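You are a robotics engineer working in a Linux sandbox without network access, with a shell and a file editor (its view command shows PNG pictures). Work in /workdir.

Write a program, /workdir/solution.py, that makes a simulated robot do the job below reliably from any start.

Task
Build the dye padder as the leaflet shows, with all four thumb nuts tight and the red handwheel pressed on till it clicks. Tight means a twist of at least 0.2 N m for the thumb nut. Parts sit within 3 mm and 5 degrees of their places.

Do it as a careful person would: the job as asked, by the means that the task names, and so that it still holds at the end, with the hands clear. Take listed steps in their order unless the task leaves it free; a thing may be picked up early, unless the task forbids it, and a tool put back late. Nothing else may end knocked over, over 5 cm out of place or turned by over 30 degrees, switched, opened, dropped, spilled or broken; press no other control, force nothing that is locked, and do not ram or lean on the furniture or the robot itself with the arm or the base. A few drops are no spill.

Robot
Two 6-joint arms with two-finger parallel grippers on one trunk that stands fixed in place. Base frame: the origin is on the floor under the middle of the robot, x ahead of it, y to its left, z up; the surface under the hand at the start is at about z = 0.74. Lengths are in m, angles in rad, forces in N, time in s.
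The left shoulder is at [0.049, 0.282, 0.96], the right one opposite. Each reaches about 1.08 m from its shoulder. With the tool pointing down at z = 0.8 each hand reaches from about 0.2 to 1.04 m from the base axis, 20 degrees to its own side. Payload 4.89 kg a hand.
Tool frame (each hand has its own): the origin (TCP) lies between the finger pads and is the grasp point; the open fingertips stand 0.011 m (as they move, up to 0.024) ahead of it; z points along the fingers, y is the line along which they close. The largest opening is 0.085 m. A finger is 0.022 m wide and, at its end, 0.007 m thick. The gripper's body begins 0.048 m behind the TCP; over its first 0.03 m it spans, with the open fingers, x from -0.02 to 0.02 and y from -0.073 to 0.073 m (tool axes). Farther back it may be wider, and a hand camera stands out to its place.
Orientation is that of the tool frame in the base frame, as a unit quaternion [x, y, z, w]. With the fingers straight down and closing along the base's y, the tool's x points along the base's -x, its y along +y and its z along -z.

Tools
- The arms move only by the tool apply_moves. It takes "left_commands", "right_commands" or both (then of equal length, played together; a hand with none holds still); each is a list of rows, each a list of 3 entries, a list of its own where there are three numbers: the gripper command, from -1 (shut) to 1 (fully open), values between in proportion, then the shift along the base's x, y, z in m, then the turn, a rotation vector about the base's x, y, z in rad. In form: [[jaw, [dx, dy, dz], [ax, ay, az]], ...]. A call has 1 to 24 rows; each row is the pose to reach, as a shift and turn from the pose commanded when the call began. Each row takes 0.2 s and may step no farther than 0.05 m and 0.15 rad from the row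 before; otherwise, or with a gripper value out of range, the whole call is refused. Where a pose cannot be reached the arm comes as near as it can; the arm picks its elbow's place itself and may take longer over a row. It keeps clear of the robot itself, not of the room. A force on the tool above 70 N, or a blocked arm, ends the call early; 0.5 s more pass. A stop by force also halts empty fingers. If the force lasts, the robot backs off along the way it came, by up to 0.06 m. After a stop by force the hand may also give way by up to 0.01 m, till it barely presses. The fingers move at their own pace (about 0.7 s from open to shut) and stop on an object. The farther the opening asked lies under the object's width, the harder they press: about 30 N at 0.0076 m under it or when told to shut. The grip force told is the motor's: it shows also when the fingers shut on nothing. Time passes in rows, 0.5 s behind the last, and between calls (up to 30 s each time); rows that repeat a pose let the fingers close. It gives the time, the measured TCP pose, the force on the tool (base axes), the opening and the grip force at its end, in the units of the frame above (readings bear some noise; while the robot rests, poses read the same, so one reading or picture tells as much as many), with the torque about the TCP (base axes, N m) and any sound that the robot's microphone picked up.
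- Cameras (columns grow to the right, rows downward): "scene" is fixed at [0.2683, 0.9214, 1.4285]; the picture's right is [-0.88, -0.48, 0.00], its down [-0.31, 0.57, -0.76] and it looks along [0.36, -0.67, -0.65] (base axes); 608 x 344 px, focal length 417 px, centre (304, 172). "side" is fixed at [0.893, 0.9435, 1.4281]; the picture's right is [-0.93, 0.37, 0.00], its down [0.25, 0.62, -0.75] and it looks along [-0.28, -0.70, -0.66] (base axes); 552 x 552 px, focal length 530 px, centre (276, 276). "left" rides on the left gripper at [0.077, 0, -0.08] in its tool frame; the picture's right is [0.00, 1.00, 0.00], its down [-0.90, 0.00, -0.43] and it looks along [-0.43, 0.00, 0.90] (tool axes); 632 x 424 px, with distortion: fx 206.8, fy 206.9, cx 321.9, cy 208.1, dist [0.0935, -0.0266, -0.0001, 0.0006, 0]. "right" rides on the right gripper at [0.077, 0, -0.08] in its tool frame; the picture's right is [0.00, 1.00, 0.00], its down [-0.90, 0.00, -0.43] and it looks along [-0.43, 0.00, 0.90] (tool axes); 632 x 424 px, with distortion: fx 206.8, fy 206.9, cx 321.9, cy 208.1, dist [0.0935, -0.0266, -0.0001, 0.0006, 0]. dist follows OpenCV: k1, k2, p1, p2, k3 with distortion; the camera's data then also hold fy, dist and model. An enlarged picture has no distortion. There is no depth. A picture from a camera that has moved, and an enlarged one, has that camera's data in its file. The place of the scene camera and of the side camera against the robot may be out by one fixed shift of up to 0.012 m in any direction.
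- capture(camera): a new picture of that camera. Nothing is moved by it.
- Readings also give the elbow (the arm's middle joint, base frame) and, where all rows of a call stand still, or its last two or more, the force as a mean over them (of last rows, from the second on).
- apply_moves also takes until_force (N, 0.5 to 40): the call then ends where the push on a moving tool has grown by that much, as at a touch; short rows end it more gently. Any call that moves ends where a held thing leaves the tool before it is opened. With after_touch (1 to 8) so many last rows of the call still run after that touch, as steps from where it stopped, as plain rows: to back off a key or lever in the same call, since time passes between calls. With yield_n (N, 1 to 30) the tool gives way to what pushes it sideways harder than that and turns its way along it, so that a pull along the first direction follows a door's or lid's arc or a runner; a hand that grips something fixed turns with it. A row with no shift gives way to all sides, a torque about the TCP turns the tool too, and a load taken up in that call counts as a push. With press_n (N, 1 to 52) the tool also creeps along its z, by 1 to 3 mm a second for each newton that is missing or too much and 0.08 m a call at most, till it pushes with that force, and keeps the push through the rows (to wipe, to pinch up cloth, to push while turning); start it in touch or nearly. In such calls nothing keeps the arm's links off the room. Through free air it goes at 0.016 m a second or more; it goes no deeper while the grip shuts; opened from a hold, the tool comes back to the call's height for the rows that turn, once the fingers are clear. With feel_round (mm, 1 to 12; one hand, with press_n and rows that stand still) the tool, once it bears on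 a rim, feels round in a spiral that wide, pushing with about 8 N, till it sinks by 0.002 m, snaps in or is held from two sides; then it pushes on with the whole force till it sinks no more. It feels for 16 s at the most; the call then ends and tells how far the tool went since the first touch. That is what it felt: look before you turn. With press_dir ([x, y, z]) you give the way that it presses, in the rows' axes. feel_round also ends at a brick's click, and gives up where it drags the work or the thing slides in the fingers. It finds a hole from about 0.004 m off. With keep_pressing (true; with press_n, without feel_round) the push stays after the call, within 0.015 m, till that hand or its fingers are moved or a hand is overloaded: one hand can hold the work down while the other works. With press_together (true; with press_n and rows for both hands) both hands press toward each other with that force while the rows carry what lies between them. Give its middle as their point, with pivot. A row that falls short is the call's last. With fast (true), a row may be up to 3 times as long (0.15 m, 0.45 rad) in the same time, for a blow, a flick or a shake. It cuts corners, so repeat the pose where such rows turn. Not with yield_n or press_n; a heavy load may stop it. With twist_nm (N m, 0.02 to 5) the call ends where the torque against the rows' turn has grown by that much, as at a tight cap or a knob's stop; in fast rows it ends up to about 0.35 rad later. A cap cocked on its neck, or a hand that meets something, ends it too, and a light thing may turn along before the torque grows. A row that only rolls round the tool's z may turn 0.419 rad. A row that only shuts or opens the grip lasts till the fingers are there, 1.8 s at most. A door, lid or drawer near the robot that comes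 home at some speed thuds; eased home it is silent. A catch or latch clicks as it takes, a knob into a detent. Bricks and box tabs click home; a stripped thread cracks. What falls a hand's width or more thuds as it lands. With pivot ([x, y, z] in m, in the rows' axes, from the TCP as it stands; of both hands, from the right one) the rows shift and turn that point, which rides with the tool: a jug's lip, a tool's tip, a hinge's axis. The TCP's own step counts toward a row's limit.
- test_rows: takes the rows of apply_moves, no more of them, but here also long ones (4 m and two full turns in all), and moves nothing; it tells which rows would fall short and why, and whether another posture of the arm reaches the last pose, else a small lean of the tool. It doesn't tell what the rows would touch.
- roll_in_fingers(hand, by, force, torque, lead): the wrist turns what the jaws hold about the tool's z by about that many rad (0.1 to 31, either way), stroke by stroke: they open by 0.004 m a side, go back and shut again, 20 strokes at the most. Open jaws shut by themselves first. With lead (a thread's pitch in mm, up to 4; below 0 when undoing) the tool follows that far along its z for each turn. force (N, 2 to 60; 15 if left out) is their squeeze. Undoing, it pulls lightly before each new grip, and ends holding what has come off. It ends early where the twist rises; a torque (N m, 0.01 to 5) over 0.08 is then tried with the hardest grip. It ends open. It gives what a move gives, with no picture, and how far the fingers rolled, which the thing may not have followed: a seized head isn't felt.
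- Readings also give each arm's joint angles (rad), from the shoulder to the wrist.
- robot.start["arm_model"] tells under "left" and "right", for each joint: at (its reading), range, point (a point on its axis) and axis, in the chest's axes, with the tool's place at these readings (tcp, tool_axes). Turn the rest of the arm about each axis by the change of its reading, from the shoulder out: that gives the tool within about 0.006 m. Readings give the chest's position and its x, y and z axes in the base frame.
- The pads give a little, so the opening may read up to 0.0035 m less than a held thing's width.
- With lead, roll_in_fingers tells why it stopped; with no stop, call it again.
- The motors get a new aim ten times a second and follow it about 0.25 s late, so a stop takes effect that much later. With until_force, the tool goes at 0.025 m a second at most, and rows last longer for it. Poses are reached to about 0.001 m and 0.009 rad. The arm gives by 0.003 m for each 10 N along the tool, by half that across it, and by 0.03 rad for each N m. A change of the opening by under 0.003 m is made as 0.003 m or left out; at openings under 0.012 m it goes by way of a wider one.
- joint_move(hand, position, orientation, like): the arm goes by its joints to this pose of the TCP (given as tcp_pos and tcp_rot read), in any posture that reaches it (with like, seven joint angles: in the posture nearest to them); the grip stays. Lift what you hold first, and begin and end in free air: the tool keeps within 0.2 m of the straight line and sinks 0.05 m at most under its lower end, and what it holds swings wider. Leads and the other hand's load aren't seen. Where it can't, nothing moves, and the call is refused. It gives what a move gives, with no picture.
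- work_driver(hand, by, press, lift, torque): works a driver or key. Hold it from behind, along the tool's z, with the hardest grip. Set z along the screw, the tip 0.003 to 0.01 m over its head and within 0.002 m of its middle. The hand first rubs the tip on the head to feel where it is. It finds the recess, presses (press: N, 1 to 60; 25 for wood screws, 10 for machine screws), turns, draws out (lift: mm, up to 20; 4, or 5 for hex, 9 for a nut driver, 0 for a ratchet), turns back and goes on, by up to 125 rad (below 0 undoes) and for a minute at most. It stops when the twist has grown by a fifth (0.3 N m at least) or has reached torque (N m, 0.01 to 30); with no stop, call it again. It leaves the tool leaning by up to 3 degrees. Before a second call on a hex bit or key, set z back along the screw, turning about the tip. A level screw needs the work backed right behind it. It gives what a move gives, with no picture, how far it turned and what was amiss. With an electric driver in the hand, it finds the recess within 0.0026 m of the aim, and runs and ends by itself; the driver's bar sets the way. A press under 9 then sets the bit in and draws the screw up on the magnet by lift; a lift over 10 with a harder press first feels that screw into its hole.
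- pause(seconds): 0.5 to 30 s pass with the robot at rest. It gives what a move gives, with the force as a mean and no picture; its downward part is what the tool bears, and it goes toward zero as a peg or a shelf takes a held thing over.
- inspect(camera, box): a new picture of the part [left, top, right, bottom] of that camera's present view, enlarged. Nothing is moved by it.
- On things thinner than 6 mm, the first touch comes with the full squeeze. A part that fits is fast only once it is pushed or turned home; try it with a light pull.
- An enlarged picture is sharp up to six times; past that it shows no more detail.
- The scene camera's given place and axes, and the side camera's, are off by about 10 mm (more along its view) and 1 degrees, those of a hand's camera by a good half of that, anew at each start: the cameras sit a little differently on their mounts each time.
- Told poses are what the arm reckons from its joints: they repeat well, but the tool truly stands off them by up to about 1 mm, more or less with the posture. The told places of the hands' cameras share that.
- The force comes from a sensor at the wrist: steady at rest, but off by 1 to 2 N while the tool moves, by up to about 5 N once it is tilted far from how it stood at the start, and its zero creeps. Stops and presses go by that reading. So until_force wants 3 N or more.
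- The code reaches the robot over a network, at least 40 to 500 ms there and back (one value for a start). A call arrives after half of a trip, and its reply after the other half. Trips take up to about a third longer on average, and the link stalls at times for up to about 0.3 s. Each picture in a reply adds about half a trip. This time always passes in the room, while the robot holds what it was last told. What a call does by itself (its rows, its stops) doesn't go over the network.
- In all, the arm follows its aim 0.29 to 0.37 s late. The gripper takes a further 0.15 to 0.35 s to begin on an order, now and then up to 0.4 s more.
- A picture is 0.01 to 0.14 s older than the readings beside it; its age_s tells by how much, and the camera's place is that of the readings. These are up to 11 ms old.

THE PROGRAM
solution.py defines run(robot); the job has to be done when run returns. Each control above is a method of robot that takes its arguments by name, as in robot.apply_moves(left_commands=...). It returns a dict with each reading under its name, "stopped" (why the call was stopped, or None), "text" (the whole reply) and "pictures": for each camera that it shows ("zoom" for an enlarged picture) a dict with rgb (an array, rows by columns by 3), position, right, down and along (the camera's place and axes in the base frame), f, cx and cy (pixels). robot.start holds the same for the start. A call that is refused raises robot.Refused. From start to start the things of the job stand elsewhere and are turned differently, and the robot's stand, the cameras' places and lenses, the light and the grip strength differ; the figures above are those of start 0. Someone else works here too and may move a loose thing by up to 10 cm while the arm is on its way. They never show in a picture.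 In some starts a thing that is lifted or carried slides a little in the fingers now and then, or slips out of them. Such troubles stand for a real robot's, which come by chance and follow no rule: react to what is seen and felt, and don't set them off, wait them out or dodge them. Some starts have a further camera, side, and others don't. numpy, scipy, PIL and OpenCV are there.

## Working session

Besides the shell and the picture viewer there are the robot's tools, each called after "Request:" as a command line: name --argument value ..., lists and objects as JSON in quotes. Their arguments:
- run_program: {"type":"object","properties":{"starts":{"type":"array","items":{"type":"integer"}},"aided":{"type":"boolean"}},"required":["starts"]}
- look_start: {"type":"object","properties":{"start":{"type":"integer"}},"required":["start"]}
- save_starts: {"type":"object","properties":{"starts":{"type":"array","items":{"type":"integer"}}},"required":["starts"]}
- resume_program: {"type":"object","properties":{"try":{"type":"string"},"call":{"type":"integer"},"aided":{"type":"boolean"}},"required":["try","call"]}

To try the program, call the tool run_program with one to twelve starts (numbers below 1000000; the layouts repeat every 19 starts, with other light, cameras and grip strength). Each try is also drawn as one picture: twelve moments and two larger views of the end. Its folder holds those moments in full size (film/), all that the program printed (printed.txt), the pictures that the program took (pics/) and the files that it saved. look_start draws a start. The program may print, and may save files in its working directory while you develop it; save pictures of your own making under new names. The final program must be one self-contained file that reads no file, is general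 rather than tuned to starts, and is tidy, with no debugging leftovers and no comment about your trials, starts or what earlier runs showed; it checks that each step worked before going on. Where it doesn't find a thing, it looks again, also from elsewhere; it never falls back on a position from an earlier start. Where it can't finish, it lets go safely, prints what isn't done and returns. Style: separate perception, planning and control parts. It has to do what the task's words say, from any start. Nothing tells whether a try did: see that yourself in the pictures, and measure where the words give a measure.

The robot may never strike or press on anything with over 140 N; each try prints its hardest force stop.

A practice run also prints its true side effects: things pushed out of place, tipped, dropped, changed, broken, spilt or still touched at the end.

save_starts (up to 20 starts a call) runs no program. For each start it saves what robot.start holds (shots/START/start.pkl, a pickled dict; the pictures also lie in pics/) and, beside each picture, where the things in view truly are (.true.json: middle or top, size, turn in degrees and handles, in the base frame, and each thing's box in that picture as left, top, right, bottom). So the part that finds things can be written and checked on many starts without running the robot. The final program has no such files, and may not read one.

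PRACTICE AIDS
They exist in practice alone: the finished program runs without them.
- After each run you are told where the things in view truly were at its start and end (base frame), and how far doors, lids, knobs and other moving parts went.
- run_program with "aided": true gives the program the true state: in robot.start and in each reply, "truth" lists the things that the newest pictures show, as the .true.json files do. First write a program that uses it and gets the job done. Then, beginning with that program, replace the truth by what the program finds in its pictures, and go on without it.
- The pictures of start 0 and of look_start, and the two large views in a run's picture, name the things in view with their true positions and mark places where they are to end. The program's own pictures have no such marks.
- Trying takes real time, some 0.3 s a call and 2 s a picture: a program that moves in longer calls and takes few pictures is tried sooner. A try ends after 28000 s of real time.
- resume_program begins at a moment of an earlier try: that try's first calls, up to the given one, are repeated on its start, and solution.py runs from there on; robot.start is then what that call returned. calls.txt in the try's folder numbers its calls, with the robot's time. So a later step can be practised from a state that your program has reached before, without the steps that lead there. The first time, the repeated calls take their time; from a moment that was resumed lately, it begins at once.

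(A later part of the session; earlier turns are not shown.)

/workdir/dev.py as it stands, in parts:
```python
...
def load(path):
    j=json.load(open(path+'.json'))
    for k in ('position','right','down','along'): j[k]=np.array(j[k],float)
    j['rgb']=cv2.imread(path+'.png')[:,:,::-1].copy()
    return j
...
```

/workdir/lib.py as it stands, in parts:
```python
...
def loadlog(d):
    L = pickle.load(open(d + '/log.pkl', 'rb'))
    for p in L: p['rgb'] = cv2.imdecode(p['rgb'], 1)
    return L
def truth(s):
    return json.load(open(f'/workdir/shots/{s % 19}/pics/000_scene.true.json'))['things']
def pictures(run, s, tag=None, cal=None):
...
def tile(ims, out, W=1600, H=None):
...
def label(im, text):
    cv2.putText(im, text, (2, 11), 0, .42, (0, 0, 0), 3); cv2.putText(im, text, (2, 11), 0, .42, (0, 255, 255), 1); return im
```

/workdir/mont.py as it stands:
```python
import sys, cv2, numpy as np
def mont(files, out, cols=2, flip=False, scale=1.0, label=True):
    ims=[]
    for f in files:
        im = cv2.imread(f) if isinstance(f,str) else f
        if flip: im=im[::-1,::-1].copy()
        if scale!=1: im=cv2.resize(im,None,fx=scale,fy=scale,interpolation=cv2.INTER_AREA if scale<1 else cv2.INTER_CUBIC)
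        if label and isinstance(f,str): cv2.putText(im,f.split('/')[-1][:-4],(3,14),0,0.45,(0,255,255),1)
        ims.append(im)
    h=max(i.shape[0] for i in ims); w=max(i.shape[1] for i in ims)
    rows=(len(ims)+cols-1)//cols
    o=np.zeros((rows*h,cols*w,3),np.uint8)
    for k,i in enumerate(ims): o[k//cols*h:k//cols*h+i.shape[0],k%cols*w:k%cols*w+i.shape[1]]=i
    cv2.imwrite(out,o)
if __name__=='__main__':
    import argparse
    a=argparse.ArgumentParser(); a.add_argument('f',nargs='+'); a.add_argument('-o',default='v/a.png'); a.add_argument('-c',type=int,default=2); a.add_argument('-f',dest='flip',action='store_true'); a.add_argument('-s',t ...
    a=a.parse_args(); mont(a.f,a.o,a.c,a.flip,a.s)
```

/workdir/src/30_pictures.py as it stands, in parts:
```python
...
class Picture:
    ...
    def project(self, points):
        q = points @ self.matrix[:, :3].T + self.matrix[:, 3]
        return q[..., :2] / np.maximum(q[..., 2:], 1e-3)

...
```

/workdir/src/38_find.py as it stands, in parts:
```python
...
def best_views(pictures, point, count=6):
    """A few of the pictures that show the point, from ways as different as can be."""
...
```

```bash
cd /workdir; cat lib.py t8.py exp/e3.py
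```

```text
import glob, time, pickle, json, sys
from mont import mont
import numpy as np, cv2
def _load(g, upto='99'):
    for f in sorted(glob.glob('/workdir/src/[0-9]*.py')):
        if f.split('/')[-1][:2] <= upto: exec(compile(open(f).read(), f, 'exec'), g)
_load(globals())
np.set_printoptions(precision=2, suppress=True, linewidth=200)
def loadlog(d):
    L = pickle.load(open(d + '/log.pkl', 'rb'))
    for p in L: p['rgb'] = cv2.imdecode(p['rgb'], 1)
    return L
def truth(s):
    return json.load(open(f'/workdir/shots/{s % 19}/pics/000_scene.true.json'))['things']
def pictures(run, s, tag=None, cal=None):
    L = loadlog(f'/workdir/runs/{run}_start{s}'); cal = cal or pickle.load(open(f'/workdir/cal{run}.pkl', 'rb')); out = []
    white = {h: np.median([np.median(p['rgb'].reshape(-1, 3), 0) for p in L if p['tag'] == 'cal' and p['hand'] == h], 0) for h in ('left', 'right')}
    for p in L:
        if tag is None or p['tag'] == tag:
            M = cal[s, p['hand']]
            if M.shape != (4, 4): M = CAMERA_MOUNT @ pose(M[:3], rot(M[3:6]))
            q = Picture(p, M, white[p['hand']], p['width']); q.tag = p['tag']; q.hand = p['hand']; out.append(q)
    return out
def overlay(p, things, screens=(), k=2, crop=True, gamma=0.8, pad=12):
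    im = cv2.resize(np.clip(255 * (p.rgb[:, :, ::-1] / 255.) ** gamma, 0, 255).astype(np.uint8), None, fx=k, fy=k, interpolation=cv2.INTER_CUBIC); U = []
    for t in things:
        X, _, b, _ = visible_outline(p, t, screens); u = (p.project(X) + .5) * k - .5; U.append(u)
        for (x, y), bb in zip(u, b): cv2.circle(im, (int(x * 8), int(y * 8)), 8, (255, 0, 255) if bb else (255, 255, 0), -1, cv2.LINE_AA, 3)
    U = np.concatenate(U) if U else []
    if crop and len(U):
        lo = np.maximum(U.min(0) - pad * k, 0).astype(int); hi = (U.max(0) + pad * k).astype(int); im = im[lo[1]:hi[1], lo[0]:hi[0]]
    return im.copy()
def tile(ims, out, W=1600, H=None):
    if H: ims = [cv2.resize(i, None, fx=H / i.shape[0], fy=H / i.shape[0], interpolation=cv2.INTER_AREA if H < i.shape[0] else cv2.INTER_CUBIC) for i in ims]
    rows = [[]]
    for i in ims:
        i = i[:, :W]
        if sum(j.shape[1] + 2 for j in rows[-1]) + i.shape[1] > W: rows.append([])
        rows[-1].append(i)
    rows = [r for r in rows if r]
    o = np.zeros((sum(max(i.shape[0] for i in r) + 2 for r in rows), max(sum(i.shape[1] + 2 for i in r) for r in rows), 3), np.uint8); y = 0
    for r in rows:
        x = 0
        for i in r: o[y:y + i.shape[0], x:x + i.shape[1]] = i; x += i.shape[1] + 2
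        y += max(i.shape[0] for i in r) + 2
    cv2.imwrite(out, o)
def label(im, text):
    cv2.putText(im, text, (2, 11), 0, .42, (0, 0, 0), 3); cv2.putText(im, text, (2, 11), 0, .42, (0, 255, 255), 1); return im
from lib import *
HH=pickle.load(open('heights.pkl','rb'))
NAMES={'padder base':BASE,'dye trough':TROUGH,'dip bar':BAR,'bottom bearing block':BOTTOM_BLOCK,'double bearing block':DOUBLE_BLOCK,'cap bearing block':CAP_BLOCK,'black roller':BLACK_ROLLER,'orange roller':ORANGE_ROLLER,'spring buffer':BUFFER,'thumb nut':NUT}
def detect(S,H):
    t1=time.time(); region=table_top(H)&(find_leaflet(H)==0)
    K=find_by_edges(BASE,0.012,S,region,[],4)[:1]
    K+=find_by_edges(TRAY,0.008,S,region,K,5)[:2]; t2=time.time()
    F=find_parts(list(COUNTS),S,region,K)
    return K+F,'%.0f+%.0fs'%(t2-t1,time.time()-t2)
if __name__=='__main__':
  for s in map(int,sys.argv[1:]):
    S=pictures('008' if s<10 else '009',s,'survey'); F,tm=detect(S,HH[s]); msg=[]; keep=[]
    for k,n in list(COUNTS.items())+[(BASE,1),(TRAY,2)]:
        f=[t for t in F if t.kind is k]; keep+=f[:n]
        if len(f)<n: msg.append('MISSING %s'%k.name)
        if len(f)>n: msg.append('extra %s %.2f/%.2f (%.0f %.0f)'%(k.name,f[n].score,f[n-1].score,*f[n].position[:2]*1000))
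    for t in truth(s):
        k=NAMES[t['name']]; f=[np.linalg.norm(apply(x.pose,k.shape.middle)-t['centre']) for x in keep if x.kind is k]
        if not f or min(f)>0.003: msg.append('OFF %s %s %.0f'%(k.name,t['centre'],min(f+[1])*1000))
        if k is BASE and f and abs(wrap(heading(keep[-3].pose[:3,0])-np.radians(t['yaw'])))>.05: msg.append('YAW')
    lo=sorted(keep,key=lambda t:t.score)[:2]
    print(s,tm,' '.join('%s %.2f'%(t.kind.name,t.score) for t in lo),'|','; '.join(msg),flush=True)
    pickle.dump([(t.kind.name,t.pose,t.score) for t in keep],open(f'v/things{s}.pkl','wb'))
import pickle, time
SIDES = {"left": 1, "right": -1}
MOUNT = pose([0.077, 0, -0.08], np.array([[0, 1, 0], [-0.9026, 0, -0.4305], [-0.4305, 0, 0.9026]]).T)
def arm_state(name, T):
    side = SIDES[name]; base = np.array([0.06, 0.42 * side, 0.96])
    z = T[:3, 2]; p5 = T[:3, 3] - 0.242 * z; d = p5 - base
    h = heading(d) + side * np.arcsin(min(1, 0.134 / np.hypot(d[0], d[1])))
    e, n = level(h), level(h + np.pi / 2)
    w = unit(np.cross(z, n)); p4 = p5 - 0.1 * w
    span = np.hypot((p4 - base) @ e, p4[2] - base[2])
    roll = np.arctan2(np.cross(w, -T[:3, 0]) @ -z, w @ -T[:3, 0])
    return span, roll, h
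LOG = []
class Hand:
    def __init__(s, robot, name):
        s.robot, s.name = robot, name; s.take(robot.start); s.aim = s.tcp.copy(); s.jaw = 1
    def take(s, r):
        s.r = r
        s.tcp = pose(r[s.name + '_tcp_pos'], Rotation.from_quat(r[s.name + '_tcp_rot']).as_matrix())
        s.width = r[s.name + '_gripper_width']
    def play(s, poses, **k):
        for i in range(0, len(poses), 24):
            part = poses[i:i + 24]
            rows = [[float(s.jaw), d[:3].tolist(), d[3:].tolist()] for d in (difference(s.aim, P) for P in part)]
            r = s.robot.apply_moves(**{s.name + '_commands': rows}, **k); s.take(r)
            if r['stopped']:
                print(r['stopped']); s.aim = s.tcp.copy(); return r
            s.aim = part[-1]
        if np.linalg.norm(s.aim[:3, 3] - s.tcp[:3, 3]) > 0.003: print('short', s.aim[:3, 3], s.tcp[:3, 3])
        return r
    def path(s, A, B, step=0.045, turn=0.14):
        (la, ya), (lb, yb) = lean_and_yaw(A), lean_and_yaw(B)
        ha, hb = arm_state(s.name, A)[2], arm_state(s.name, B)[2]
        ya = ha + wrap(ya - ha); yb = hb + wrap(yb - hb)
        n = int(np.ceil(max(np.linalg.norm(B[:3, 3] - A[:3, 3]) / step, (abs(yb - ya) + np.linalg.norm(lb - la)) / turn, 1)))
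        return [tool_pose(A[:3, 3] + t * (B[:3, 3] - A[:3, 3]), ya + t * (yb - ya), la + t * (lb - la)) for t in np.arange(1, n + 1) / n]
    def go(s, B): return s.play(s.path(s.aim, B) + [B])
    def snap(s, box, tag):
        p = dict(s.robot.inspect(camera=s.name, box=box)['pictures']['zoom'])
        p.update(hand=s.name, width=s.width, tag=tag, aim=s.aim.copy()); p['rgb'] = cv2.imencode('.png', p['rgb'])[1]; LOG.append(p)
def viewpose(target, dist, yaw, off=0.0):
    T = tool_pose([0, 0, 0], yaw) @ pose(axes=rot(off * EY)); C = T @ MOUNT
    return shifted(T, np.array(target) - dist * C[:3, 2] - C[:3, 3])
def run(robot):
    H = [Hand(robot, 'left'), Hand(robot, 'right')]
    park = {h.name: tool_pose([0.32, 0.62 * SIDES[h.name], 1.08], 0.5 * SIDES[h.name]) for h in H}
    for h in H: h.go(park[h.name])
    views = [((0.0, 0.06), 0, .32, 0.43), ((0.0, -0.06), 0.0, .32, 0.43), ((0.03, 0.0), 0, .29, 0.0), ((0.0, 0.05), 1.2, .3, 0.0), ((0.0,-0.03), 1.5, .27, 0.7), ((0.0, 0.0), 0.0, .30, 0.85), ((0.0, 0.04), -1.4, .27, 0.5), ((0.0, -0.05), -1.4, .3, 0.0)]
    for h in H:
        s = SIDES[h.name]
        for (dx, dy), yaw, d, off in views:
            h.go(viewpose([0.44 + dx, 0.08 + s * (0.3 + dy), 0.74], d, s * yaw, off)); h.snap([166, 50, 476, 258], 'cal')
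        ys = np.arange(0.2, 0.75, 0.1) if s > 0 else np.arange(0.1, -0.35, -0.1)
        for x, lean, Y in ((0.37, 0, ys[::-1]), (0.56, 0, ys), (0.68, 0.3, ys[::-1])):
            for y in Y:
                T = tool_pose([0, 0, 0], 0, -lean * EY); h.go(shifted(T, np.array([x, y, 1.14]) - (T @ MOUNT)[:3, 3])); h.snap([148, 0, 496, 232], 'survey')
        h.go(park[h.name])
    pickle.dump(LOG, open('log.pkl', 'wb'))
```

View /workdir/start0/pics/000_side.png

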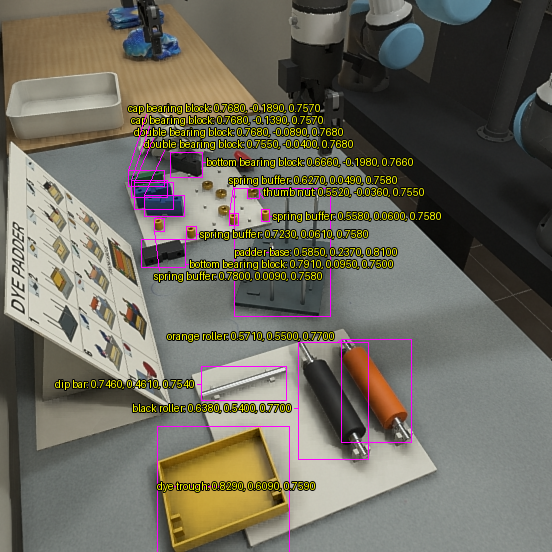

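```bash
cd /workdir; ls v | head -100; ls runs; cat dev.py mont.py | head -60
```

```text
a.png
b.png
c.png
d.png
o1.txt
scenes0.png
scenes12.png
scenes18.png
scenes6.png
things0.pkl
things1.pkl
things10.pkl
things11.pkl
things12.pkl
things13.pkl
things14.pkl
things15.pkl
things16.pkl
things17.pkl
things18.pkl
things2.pkl
things3.pkl
things4.pkl
things5.pkl
things6.pkl
things7.pkl
things8.pkl
things9.pkl
002_start0
003_start0
004_start0
005_start0
005_start2
005_start3
006_start0
006_start10
006_start2
006_start3
006_start8
006_start9
007_start0
007_start2
007_start7
008_start0
008_start1
008_start2
008_start3
008_start4
008_start5
008_start6
008_start7
008_start8
008_start9
009_start10
009_start11
009_start12
009_start13
009_start14
009_start15
009_start16
009_start17
009_start18
import json, pickle, numpy as np, cv2
def load(path):
    j=json.load(open(path+'.json'))
    for k in ('position','right','down','along'): j[k]=np.array(j[k],float)
    j['rgb']=cv2.imread(path+'.png')[:,:,::-1].copy()
    return j
def proj(p,X):
    d=np.asarray(X,float)-p['position']; z=d@p['along']; x=d@p['right']/z; y=d@p['down']/z
    k=1
    if 'dist' in p:
        r2=np.minimum(x*x+y*y,2.6); k=1+p['dist'][0]*r2+p['dist'][1]*r2*r2
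    u=np.stack([p['cx']+p['f']*x*k,p['cy']+p.get('fy',p['f'])*y*k],-1)
    return np.where((z>0)[...,None],u,-1e4)
def back(p,u,v,z):
    d=p['along']+p['right']*(u-p['cx'])/p['f']+p['down']*(v-p['cy'])/p['f']
    return p['position']+d*(z-p['position'][2])/d[2]
def ortho(p,z=0.745,res=0.003,x0=0.1,x1=1.2,y0=-0.6,y1=1.0):
    X,Y=np.meshgrid(np.arange(x1,x0,-res),np.arange(y1,y0,-res),indexing='ij')
    u=proj(p,np.stack([X,Y,np.full_like(X,z)],-1)).astype(np.float32)
    return cv2.remap(p['rgb'],u[...,0]-.5,u[...,1]-.5,cv2.INTER_LINEAR)
def loadlog(d):
    L=pickle.load(open(d+'/log.pkl','rb'))
    for p in L: p['rgb']=cv2.imdecode(p['rgb'],1)
    return L
def campose(p,cal):
    U,_,Vt=np.linalg.svd(np.stack([p['right'],p['down'],p['along']],1)); C=np.eye(4); C[:3,:3]=U@Vt; C[:3,3]=p['position']
    D=np.eye(4); D[:3,3]=cal[:3]; D[:3,:3]=cv2.Rodrigues(np.array(cal[3:6]))[0]
    return C@D
def rect(p,C,O,a,b,ra,rb,res,gain=1.0,grid=0.01,gamma=1.0):
    """plane O+s*a+t*b; s to the right over ra, t downward over rb"""
    K=np.array([[p['f'],0,p['cx']-.5],[0,p['f'],p['cy']-.5],[0,0,1]]); a=np.array(a,float); b=np.array(b,float)
    A=np.stack([a*res,b*res,np.array(O)+a*ra[0]+b*rb[0]-C[:3,3]],1)
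    W,H=int((ra[1]-ra[0])/res),int((rb[1]-rb[0])/res)
    o=cv2.warpPerspective(p['rgb'],K@C[:3,:3].T@A,(W,H),flags=cv2.INTER_CUBIC|cv2.WARP_INVERSE_MAP)[:,:,::-1]
    o=np.clip(255*(o/255.*gain)**gamma,0,255).astype(np.uint8).copy()
    for s in np.arange(np.ceil(ra[0]/grid),ra[1]/grid)*grid:
        u=int(round((s-ra[0])/res))
        if u<W: o[::3,u]=(0,0,255) if abs(s)<1e-9 else (255,255,0); cv2.putText(o,'%d'%round(s*1000),(u+1,9),0,.3,(0,255,255))
    for t in np.arange(np.ceil(rb[0]/grid),rb[1]/grid)*grid:
        v=int(round((t-rb[0])/res))
        if v<H: o[v,::3]=(0,0,255) if abs(t)<1e-9 else (255,255,0); cv2.putText(o,'%d'%round(t*1000),(1,v-1),0,.3,(0,255,255))
    return o
import sys, cv2, numpy as np
def mont(files, out, cols=2, flip=False, scale=1.0, label=True):
    ims=[]
    for f in files:
        im = cv2.imread(f) if isinstance(f,str) else f
        if flip: im=im[::-1,::-1].copy()
        if scale!=1: im=cv2.resize(im,None,fx=scale,fy=scale,interpolation=cv2.INTER_AREA if scale<1 else cv2.INTER_CUBIC)
        if label and isinstance(f,str): cv2.putText(im,f.split('/')[-1][:-4],(3,14),0,0.45,(0,255,255),1)
        ims.append(im)
    h=max(i.shape[0] for i in ims); w=max(i.shape[1] for i in ims)
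    rows=(len(ims)+cols-1)//cols
    o=np.zeros((rows*h,cols*w,3),np.uint8)
    for k,i in enumerate(ims): o[k//cols*h:k//cols*h+i.shape[0],k%cols*w:k%cols*w+i.shape[1]]=i
    cv2.imwrite(out,o)
if __name__=='__main__':
    import argparse
    a=argparse.ArgumentParser(); a.add_argument('f',nargs='+'); a.add_argument('-o',default='v/a.png'); a.add_argument('-c',type=int,default=2); a.add_argument('-f',dest='flip',action='store_true'); a.add_argument('-s',type=float,default=1)
    a=a.parse_args(); mont(a.f,a.o,a.c,a.flip,a.s)
```

```bash
cd /workdir; python -c "
import pickle, numpy as np
for s in (0,5):
    d=pickle.load(open(f'shots/{s}/start.pkl','rb'))
    print([k for k in d.keys()])
    print(d['chest position'],d['chest axes'])
    for h in ('left','right'):
        m=d['arm_model'][h]
        if s==0:
            for k,v in m.items():
                if isinstance(v,list) and isinstance(v[0],dict):
                    for j in v: print(j)
                else: print(k,v)
import json
for s in range(19):
    d=pickle.load(open(f'shots/{s}/start.pkl','rb')); print(s,d['chest position'],d['chest axes'][0])
"; python -c "
import json
for t in json.load(open('/workdir/shots/0/pics/000_scene.true.json'))['things']: print({k:v for k,v in t.items() if k not in('box',)})"
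```

```text
['stopped', 'text', 't', 'left_tcp_pos', 'left_tcp_rot', 'left_ft_force', 'left_moment', 'left_gripper_width', 'left_grasp_force', 'left_joint angles', 'left_elbow', 'right_tcp_pos', 'right_tcp_rot', 'right_ft_force', 'right_moment', 'right_gripper_width', 'right_grasp_force', 'right_joint angles', 'right_elbow', 'chest position', 'chest axes', 'pictures', 'arm_model']
[-0.0, -0.0, 0.9601] [[1.0, 0.0004, 0.0], [-0.0004, 1.0, 0.0], [0.0, 0.0, 1.0]]
at [0.08046, 0.05341, 0.0, 1.80886, 1.86209, 1.5708, 0.08116]
range [[-2.96706, 2.96706], [-1.65806, 1.95477], [0.0, 0.0], [0.03491, 2.86234], [-1.15192, 4.76475], [-2.96706, 2.96706], [-3.05433, 3.05433]]
point [[0.06, 0.42, 0.0], [0.0489, 0.2824, 0.0], [0.0489, 0.2824, 0.0], [0.082, 0.4112, 0.4244], [0.4563, 0.381, 0.3117], [0.4461, 0.2544, 0.3117], [0.5457, 0.2464, 0.2117]]
axis [[0.0, 0.0, -1.0], [0.0804, 0.9968, 0.0], [0.0, 0.0, 0.0], [0.0804, 0.9968, 0.0], [-0.0804, -0.9968, 0.0], [0.9968, -0.0804, -0.0002], [0.0002, 0.0001, 1.0]]
slides [False, False, False, False, False, False, False]
tcp [0.5457, 0.2464, 0.0697]
tool_axes [[-1.0, -0.0006, 0.0002], [-0.0006, 1.0, -0.0001], [-0.0002, -0.0001, -1.0]]
at [-0.05376, 0.33406, 0.0, 1.50587, 1.83993, 1.57097, -0.05428]
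range [[-2.96706, 2.96706], [-1.65806, 1.95477], [0.0, 0.0], [0.03491, 2.86234], [-1.15192, 4.76475], [-2.96706, 2.96706], [-3.05433, 3.05433]]
point [[0.06, -0.42, 0.0], [0.0674, -0.2822, 0.0], [0.0674, -0.2822, 0.0], [0.1996, -0.4205, 0.4015], [0.5769, -0.4408, 0.2972], [0.5837, -0.314, 0.2972], [0.6836, -0.3194, 0.1972]]
axis [[0.0, 0.0, 1.0], [0.0537, 0.9986, 0.0], [0.0, 0.0, 0.0], [0.0537, 0.9986, 0.0], [-0.0537, -0.9986, 0.0], [-0.9986, 0.0537, 0.0], [0.0, -0.0002, -1.0]]
slides [False, False, False, False, False, False, False]
tcp [0.6836, -0.3194, 0.0552]
tool_axes [[-1.0, -0.0005, 0.0], [-0.0005, 1.0, -0.0002], [0.0, -0.0002, -1.0]]
['stopped', 'text', 't', 'left_tcp_pos', 'left_tcp_rot', 'left_ft_force', 'left_moment', 'left_gripper_width', 'left_grasp_force', 'left_joint angles', 'left_elbow', 'right_tcp_pos', 'right_tcp_rot', 'right_ft_force', 'right_moment', 'right_gripper_width', 'right_grasp_force', 'right_joint angles', 'right_elbow', 'chest position', 'chest axes', 'pictures', 'arm_model']
[0.0, -0.0001, 0.96] [[1.0, 0.0, 0.0], [0.0, 1.0, 0.0], [0.0, 0.0, 1.0]]
0 [-0.0, -0.0, 0.9601] [1.0, 0.0004, 0.0]
1 [-0.0001, 0.0, 0.9599] [1.0, 0.0, 0.0]
2 [-0.0, 0.0001, 0.9601] [1.0, 0.0, 0.0]
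3 [0.0003, -0.0001, 0.96] [1.0, 0.0, 0.0]
4 [0.0001, 0.0001, 0.9598] [1.0, 0.0, 0.0]
5 [0.0, -0.0001, 0.96] [1.0, 0.0, 0.0]
6 [-0.0001, 0.0001, 0.9601] [1.0, 0.0, 0.0]
7 [-0.0001, -0.0, 0.96] [1.0, 0.0, 0.0]
8 [0.0, 0.0, 0.9599] [1.0, 0.0, 0.0]
9 [0.0001, -0.0001, 0.9599] [1.0, 0.0, 0.0]
10 [0.0001, 0.0001, 0.96] [1.0, 0.0, 0.0]
11 [0.0, -0.0003, 0.96] [1.0, 0.0, 0.0]
12 [0.0001, -0.0, 0.9598] [1.0, 0.0, 0.0]
13 [-0.0002, 0.0001, 0.96] [1.0, 0.0, 0.0]
14 [0.0001, 0.0001, 0.9598] [1.0, 0.0, 0.0]
15 [0.0, -0.0, 0.9601] [1.0, 0.0004, 0.0]
16 [-0.0, -0.0001, 0.9601] [1.0, 0.0004, 0.0]
17 [-0.0001, 0.0002, 0.96] [1.0, 0.0004, 0.0]
18 [0.0001, 0.0, 0.96] [1.0, 0.0004, 0.0]
{'name': 'padder base', 'centre': [0.585, 0.237, 0.81], 'size': [0.206, 0.155, 0.14], 'yaw': 58.0, 'tilt': 0, 'foot_top_z': [0.74, 0.88]}
{'name': 'dye trough', 'centre': [0.829, 0.609, 0.759], 'size': [0.146, 0.116, 0.024], 'yaw': 177.0, 'tilt': 5, 'foot_top_z': [0.74, 0.778]}
{'name': 'dip bar', 'centre': [0.746, 0.461, 0.754], 'size': [0.012, 0.012, 0.136], 'yaw': 90.0, 'tilt': 90, 'foot_top_z': [0.747, 0.76]}
{'name': 'bottom bearing block', 'centre': [0.791, 0.095, 0.75], 'size': [0.02, 0.08, 0.036], 'yaw': -91.0, 'tilt': 90, 'foot_top_z': [0.74, 0.76]}
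{'name': 'bottom bearing block', 'centre': [0.666, -0.198, 0.766], 'size': [0.02, 0.08, 0.036], 'yaw': -144.0, 'tilt': 0, 'foot_top_z': [0.748, 0.784]}
{'name': 'double bearing block', 'centre': [0.755, -0.04, 0.768], 'size': [0.02, 0.08, 0.04], 'yaw': -113.0, 'tilt': 0, 'foot_top_z': [0.748, 0.788]}
{'name': 'double bearing block', 'centre': [0.768, -0.089, 0.768], 'size': [0.02, 0.08, 0.04], 'yaw': -90.0, 'tilt': 0, 'foot_top_z': [0.748, 0.788]}
{'name': 'cap bearing block', 'centre': [0.768, -0.139, 0.757], 'size': [0.02, 0.08, 0.018], 'yaw': -90.0, 'tilt': 0, 'foot_top_z': [0.748, 0.766]}
{'name': 'cap bearing block', 'centre': [0.768, -0.189, 0.757], 'size': [0.02, 0.08, 0.018], 'yaw': -90.0, 'tilt': 0, 'foot_top_z': [0.748, 0.766]}
{'name': 'black roller', 'centre': [0.638, 0.54, 0.77], 'size': [0.04, 0.04, 0.215], 'yaw': -180.0, 'tilt': 90, 'foot_top_z': [0.747, 0.793]}
{'name': 'orange roller', 'centre': [0.571, 0.55, 0.77], 'size': [0.04, 0.04, 0.194], 'yaw': -180.0, 'tilt': 90, 'foot_top_z': [0.747, 0.793]}
{'name': 'spring buffer', 'centre': [0.723, 0.061, 0.758], 'size': [0.018, 0.018, 0.02], 'yaw': 73.0, 'tilt': 0, 'foot_top_z': [0.748, 0.768]}
{'name': 'spring buffer', 'centre': [0.558, 0.06, 0.758], 'size': [0.018, 0.018, 0.02], 'yaw': 127.0, 'tilt': 0, 'foot_top_z': [0.748, 0.768]}
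{'name': 'spring buffer', 'centre': [0.627, 0.049, 0.758], 'size': [0.018, 0.018, 0.02], 'yaw': -85.0, 'tilt': 0, 'foot_top_z': [0.748, 0.768]}
{'name': 'spring buffer', 'centre': [0.78, 0.009, 0.758], 'size': [0.018, 0.018, 0.02], 'yaw': -158.0, 'tilt': 0, 'foot_top_z': [0.748, 0.768]}
{'name': 'thumb nut', 'centre': [0.552, -0.036, 0.755], 'size': [0.026, 0.026, 0.014], 'yaw': 74.0, 'tilt': 0, 'foot_top_z': [0.748, 0.762]}
```

```bash
cd /workdir; cat > t10.py <<'E'
from lib import *
ims=[]
for s in (1,3,6,10,12,14,16,18):
    S=pictures('008' if s<10 else '009',s,'survey')
    t=[t for t in truth(s) if t['name']=='dip bar'][0]
    c=np.array(t['centre']); print(s,t['centre'],t['yaw'],t['foot_top_z'])
    for p in best_views(S,c,2):
        u=p.project(c).astype(int); im=p.rgb[max(0,u[1]-90):u[1]+90,max(0,u[0]-95):u[0]+95,::-1]
        ims.append(label(cv2.resize(im,None,fx=2,fy=2,interpolation=cv2.INTER_CUBIC),str(s)))
tile(ims,'v/a.png',1540)
E
python t10.py
```

```text
1 [0.703, 0.441, 0.754] 96.0 [0.747, 0.76]
3 [0.761, 0.458, 0.754] 89.0 [0.747, 0.76]
6 [0.747, 0.456, 0.754] 92.0 [0.747, 0.76]
10 [0.8, 0.459, 0.754] 88.0 [0.747, 0.76]
12 [0.791, 0.506, 0.754] 90.0 [0.747, 0.76]
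14 [0.692, 0.494, 0.754] 86.0 [0.747, 0.76]
16 [0.7, 0.343, 0.754] 90.0 [0.747, 0.76]
18 [0.703, 0.388, 0.754] 92.0 [0.747, 0.76]
```

View /workdir/v/a.png

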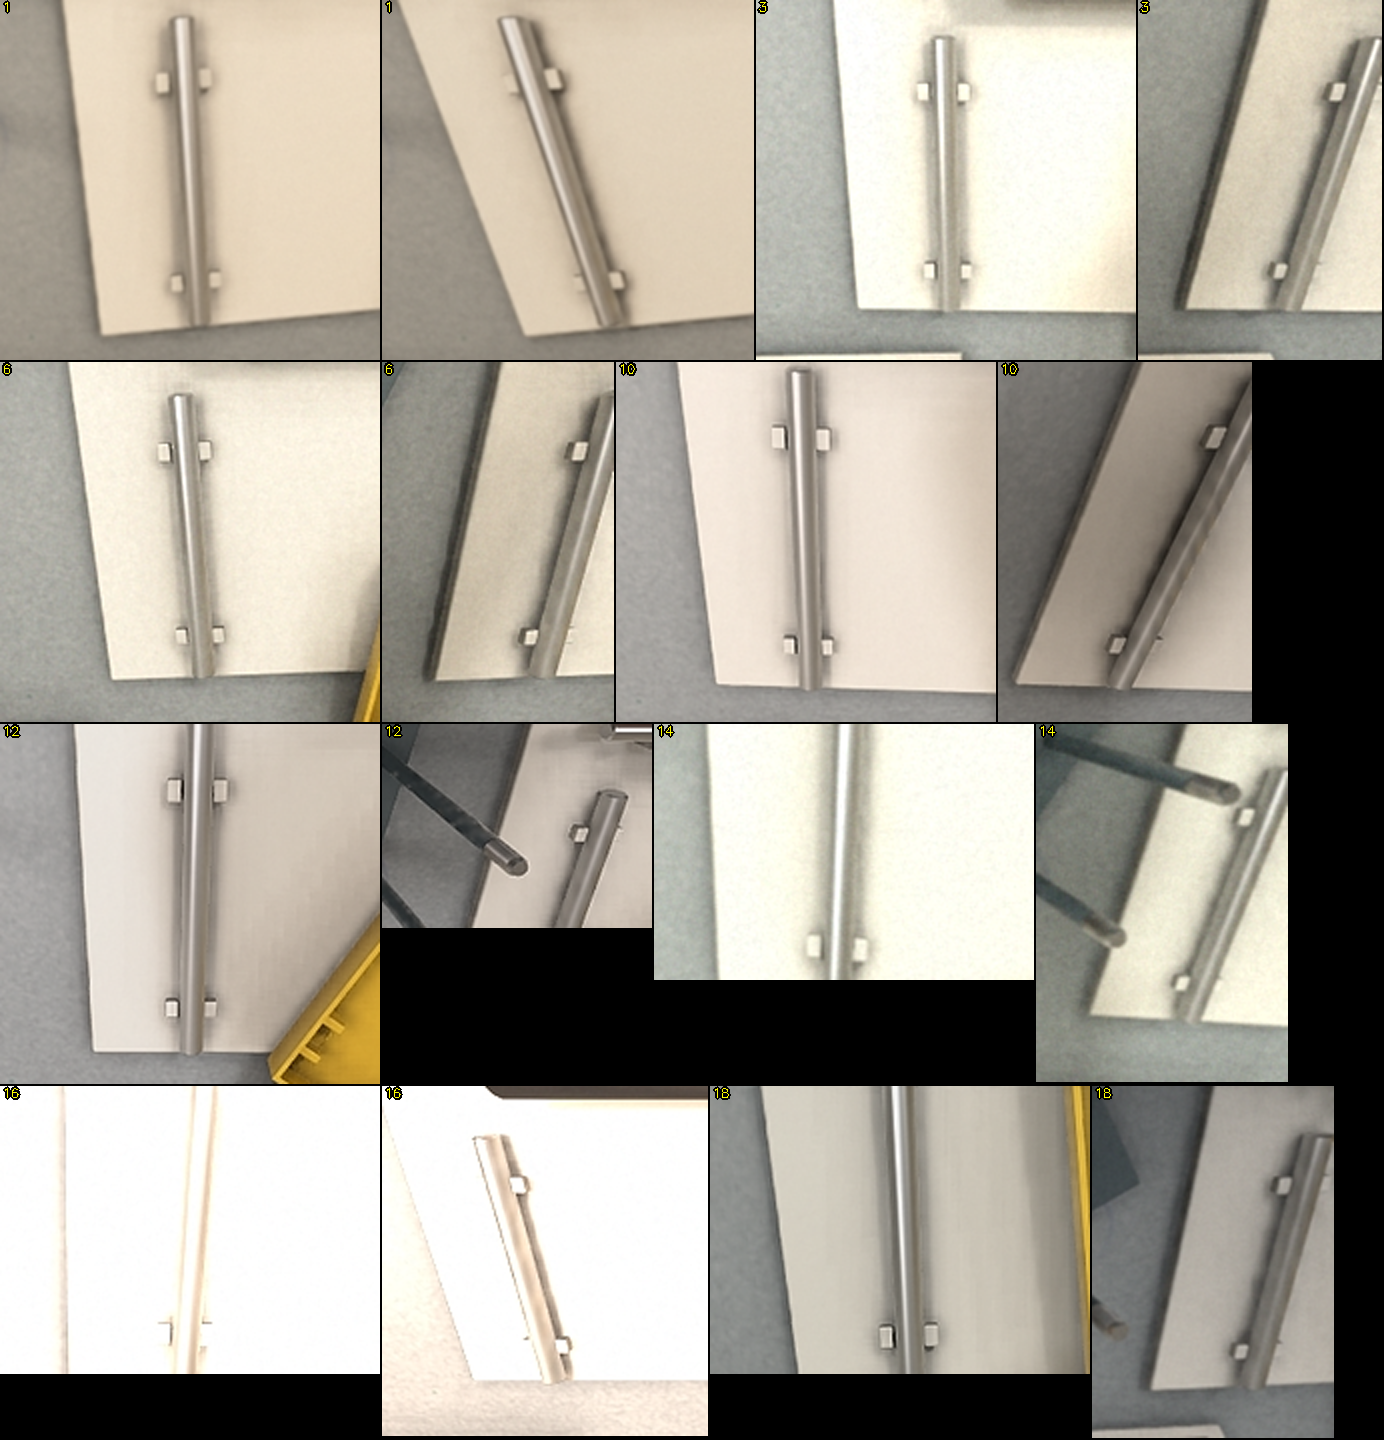

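```bash
cd /workdir; cat > t10.py <<'E'
from lib import *
S=pictures('009',16,'survey')
ims=[label(cv2.resize(p.rgb[:,:,::-1],None,fx=.4,fy=.4,interpolation=cv2.INTER_AREA),p.hand[0]) for p in S]
print(S[0].white,S[-1].white)
tile(ims,'v/a.png',1540)
for s in range(19):
    S=pictures('008' if s<10 else '009',s,'survey'); print(s,S[0].white,S[-1].white,'%.2f'%max((p.rgb.min(2)>250).mean() for p in S),end=' | ')
E
python t10.py
```

```text
[254.  253.5 243. ] [149.  148.5 148. ]
0 [124.  124.5 119.5] [138.  140.5 139.5] 0.00 | 1 [157.5 150.5 138.5] [150.  147.5 140. ] 0.00 | 2 [179.5 176.  162.5] [153. 155. 149.] 0.01 | 3 [184.5 184.  176. ] [145.5 139.5 134.5] 0.07 | 4 [163.  167.5 173.5] [143.5 148.5 148. ] 0.02 | 5 [157.  165.  166.5] [160.5 168.  167.5] 0.07 | 6 [175.5 170.5 162. ] [173.5 165.5 151.5] 0.03 | 7 [133.  139.5 139. ] [121.5 130.5 131.5] 0.00 | 8 [159.5 161.  156. ] [154. 166. 165.] 0.01 | 9 [130.  143.  149.5] [123.5 131.  134. ] 0.00 | 10 [156.5 153.5 150. ] [164.5 174.  179. ] 0.04 | 11 [165. 164. 160.] [163.5 169.  156. ] 0.10 | 12 [154.5 153.  151.5] [167. 171. 171.] 0.04 | 13 [147.5 146.  133. ] [158.5 156.  147.5] 0.00 | 14 [161.5 166.  158.5] [173.  174.5 168.5] 0.10 | 15 [142.  144.  145.5] [157.5 158.5 162. ] 0.01 | 16 [254.  253.5 243. ] [149.  148.5 148. ] 0.67 | 17 [151.  148.5 141.5] [165.5 161.5 158. ] 0.04 | 18 [139.  139.5 136.5] [126.  128.5 130. ] 0.00 | 
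```

View /workdir/v/a.png

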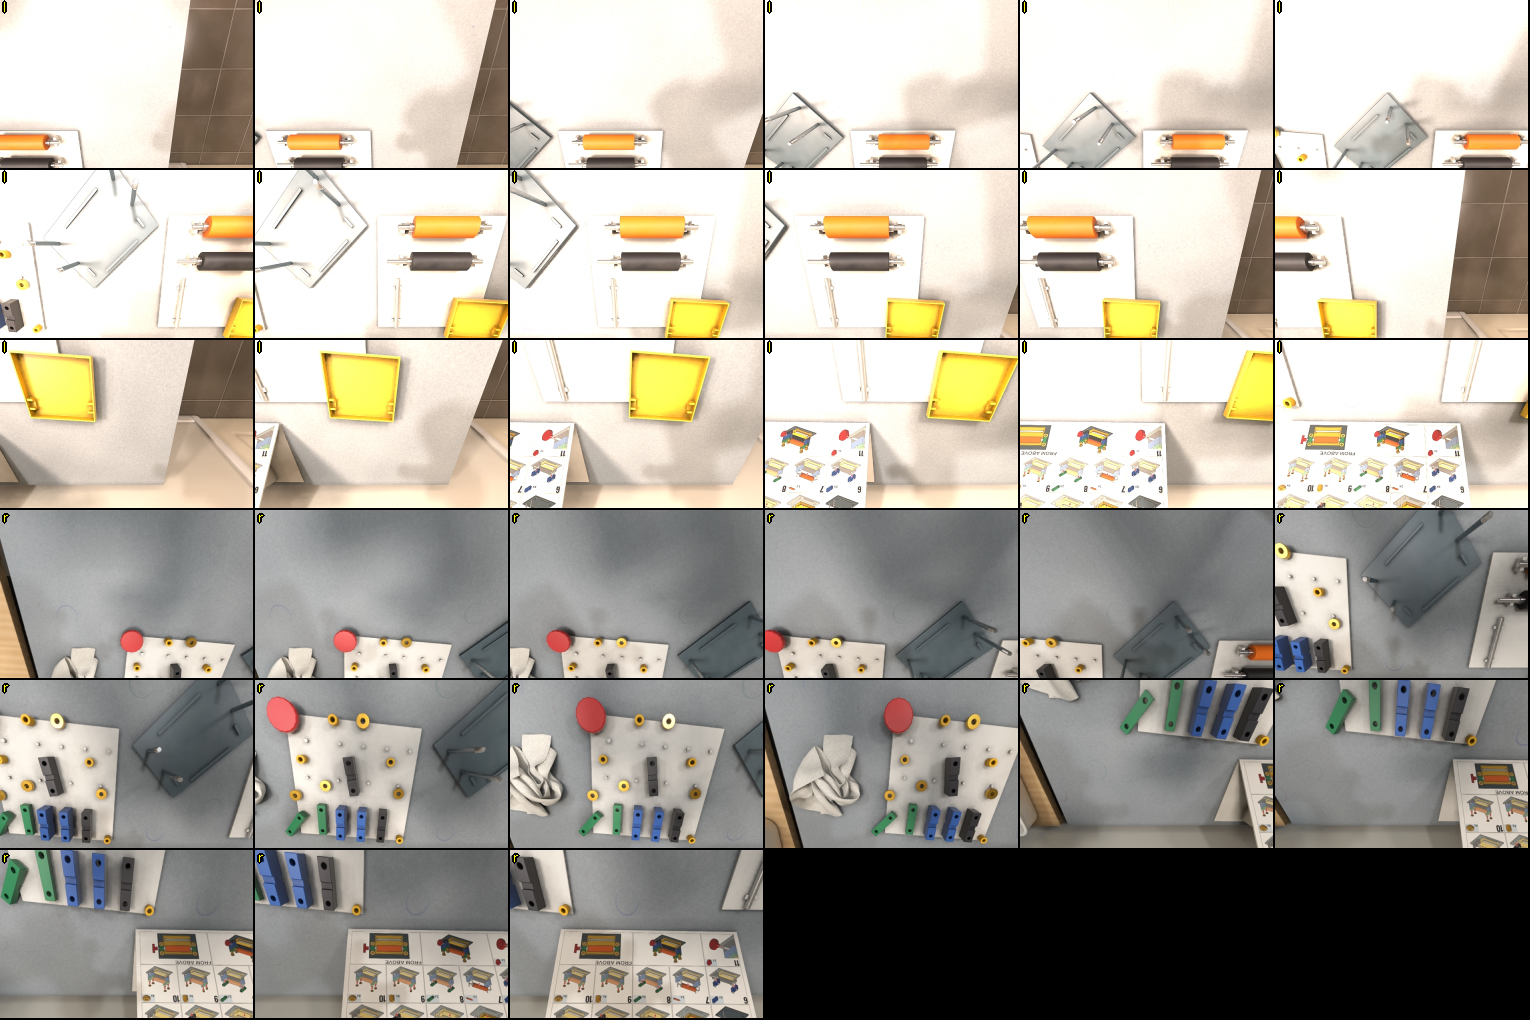

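```bash
cd /workdir; cat > t10.py <<'E'
from lib import *
ims=[]
for s in (16,3,0):
  for h in('left','right'):
    im=cv2.imread(f'shots/{s}/pics/000_{h}.png'); ims.append(label(cv2.resize(im,None,fx=.6,fy=.6,interpolation=cv2.INTER_AREA),f'{s} {h}'))
L=loadlog('runs/009_start16')
for p in L[:8:2]: ims.append(cv2.resize(p['rgb'][:,:,::-1],None,fx=.6,fy=.6,interpolation=cv2.INTER_AREA))
tile(ims,'v/a.png',1540)
print([ (p['hand'][0],int(np.median(p['rgb'])) ) for p in L])
print(open('runs/009_start16/pics/'+sorted(__import__('os').listdir('runs/009_start16/pics'))[0].replace('.png','.json')).read()[:600])
E
python t10.py; ls runs/009_start16/pics | head -5
```

```text
[('l', 254), ('l', 255), ('l', 253), ('l', 254), ('l', 254), ('l', 236), ('l', 224), ('l', 240), ('l', 253), ('l', 253), ('l', 252), ('l', 254), ('l', 253), ('l', 254), ('l', 255), ('l', 254), ('l', 254), ('l', 253), ('l', 246), ('l', 253), ('l', 210), ('l', 229), ('l', 234), ('l', 253), ('l', 254), ('l', 254), ('r', 153), ('r', 146), ('r', 147), ('r', 147), ('r', 159), ('r', 139), ('r', 149), ('r', 151), ('r', 157), ('r', 155), ('r', 136), ('r', 128), ('r', 126), ('r', 132), ('r', 133), ('r', 147), ('r', 152), ('r', 144), ('r', 135), ('r', 134), ('r', 143), ('r', 129), ('r', 140)]
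{"position": [0.4547, 0.1796, 1.0725], "right": [-0.0006, 1.0, 0.0022], "down": [0.9031, -0.0004, 0.4294], "along": [0.4294, 0.0022, -0.9031], "f": 206.8, "cx": 321.9, "cy": 208.1, "fy": 206.9, "dist": [0.0935, -0.0266, -0.0001, 0.0006, 0], "model": "radial", "age_s": 0.039}
000_left.json
000_left.png
000_right.json
000_right.png
000_scene.json
```

View /workdir/v/a.png

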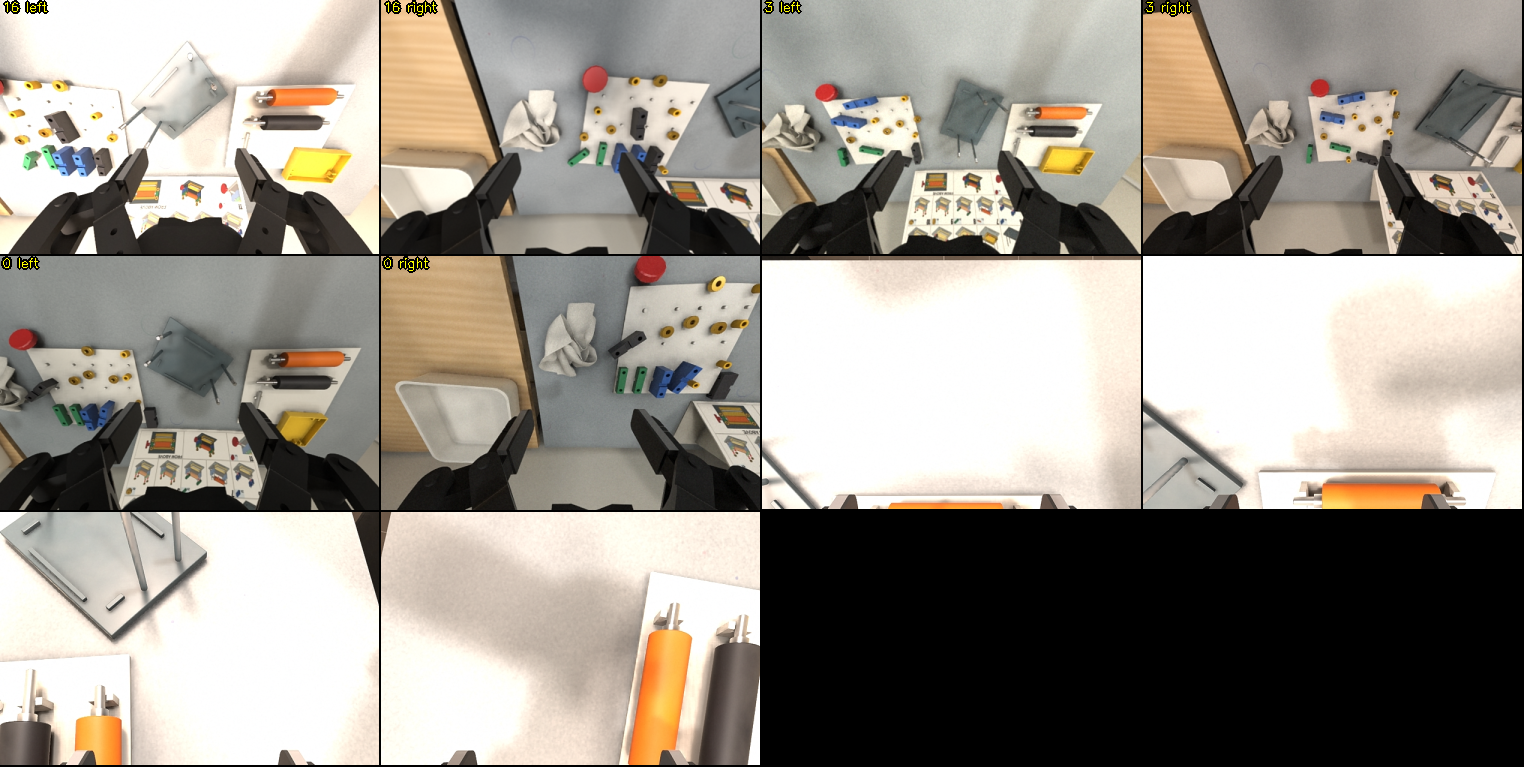

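Request:
save_starts --starts '[35,54,73,92,1000,1001,1002,1003,1004,1005,1006,1007,1008,1009,1010,1011,1012,1013,1014,1015]'

```text
shots/35: start.pkl, pics/000_scene.true.json, pics/000_right.true.json, pics/000_left.true.json, pics/000_side.true.json
shots/54: start.pkl, pics/000_scene.true.json, pics/000_right.true.json, pics/000_left.true.json, pics/000_side.true.json
shots/73: start.pkl, pics/000_scene.true.json, pics/000_right.true.json, pics/000_left.true.json, pics/000_side.true.json
shots/92: start.pkl, pics/000_scene.true.json, pics/000_right.true.json, pics/000_left.true.json, pics/000_side.true.json
shots/1000: start.pkl, pics/000_scene.true.json, pics/000_right.true.json, pics/000_left.true.json, pics/000_side.true.json
shots/1001: start.pkl, pics/000_scene.true.json, pics/000_right.true.json, pics/000_left.true.json, pics/000_side.true.json
shots/1002: start.pkl, pics/000_scene.true.json, pics/000_right.true.json, pics/000_left.true.json, pics/000_side.true.json
shots/1003: start.pkl, pics/000_scene.true.json, pics/000_right.true.json, pics/000_left.true.json, pics/000_side.true.json
shots/1004: start.pkl, pics/000_scene.true.json, pics/000_right.true.json, pics/000_left.true.json, pics/000_side.true.json
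shots/1005: start.pkl, pics/000_scene.true.json, pics/000_right.true.json, pics/000_left.true.json, pics/000_side.true.json
shots/1006: start.pkl, pics/000_scene.true.json, pics/000_right.true.json, pics/000_left.true.json, pics/000_side.true.json
shots/1007: start.pkl, pics/000_scene.true.json, pics/000_right.true.json, pics/000_left.true.json, pics/000_side.true.json
shots/1008: start.pkl, pics/000_scene.true.json, pics/000_right.true.json, pics/000_left.true.json, pics/000_side.true.json
shots/1009: start.pkl, pics/000_scene.true.json, pics/000_right.true.json, pics/000_left.true.json, pics/000_side.true.json
shots/1010: start.pkl, pics/000_scene.true.json, pics/000_right.true.json, pics/000_left.true.json, pics/000_side.true.json
shots/1011: start.pkl, pics/000_scene.true.json, pics/000_right.true.json, pics/000_left.true.json, pics/000_side.true.json
shots/1012: start.pkl, pics/000_scene.true.json, pics/000_right.true.json, pics/000_left.true.json, pics/000_side.true.json
shots/1013: start.pkl, pics/000_scene.true.json, pics/000_right.true.json, pics/000_left.true.json, pics/000_side.true.json
shots/1014: start.pkl, pics/000_scene.true.json, pics/000_right.true.json, pics/000_left.true.json, pics/000_side.true.json
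shots/1015: start.pkl, pics/000_scene.true.json, pics/000_right.true.json, pics/000_left.true.json, pics/000_side.true.json
```

```bash
cd /workdir; cat > t10.py <<'E'
from lib import *
ims=[]
for s in [35,54,73,92]+list(range(1000,1016)):
  for h in('left','right'):
    im=cv2.imread(f'shots/{s}/pics/000_{h}.png'); ims.append(label(cv2.resize(im,None,fx=.3,fy=.3,interpolation=cv2.INTER_AREA),f'{s}({s%19}) {h[0]} {int(np.median(im[:100]))}'))
tile(ims,'v/a.png',1540)
E
python t10.py
```

```text
(no output)
```

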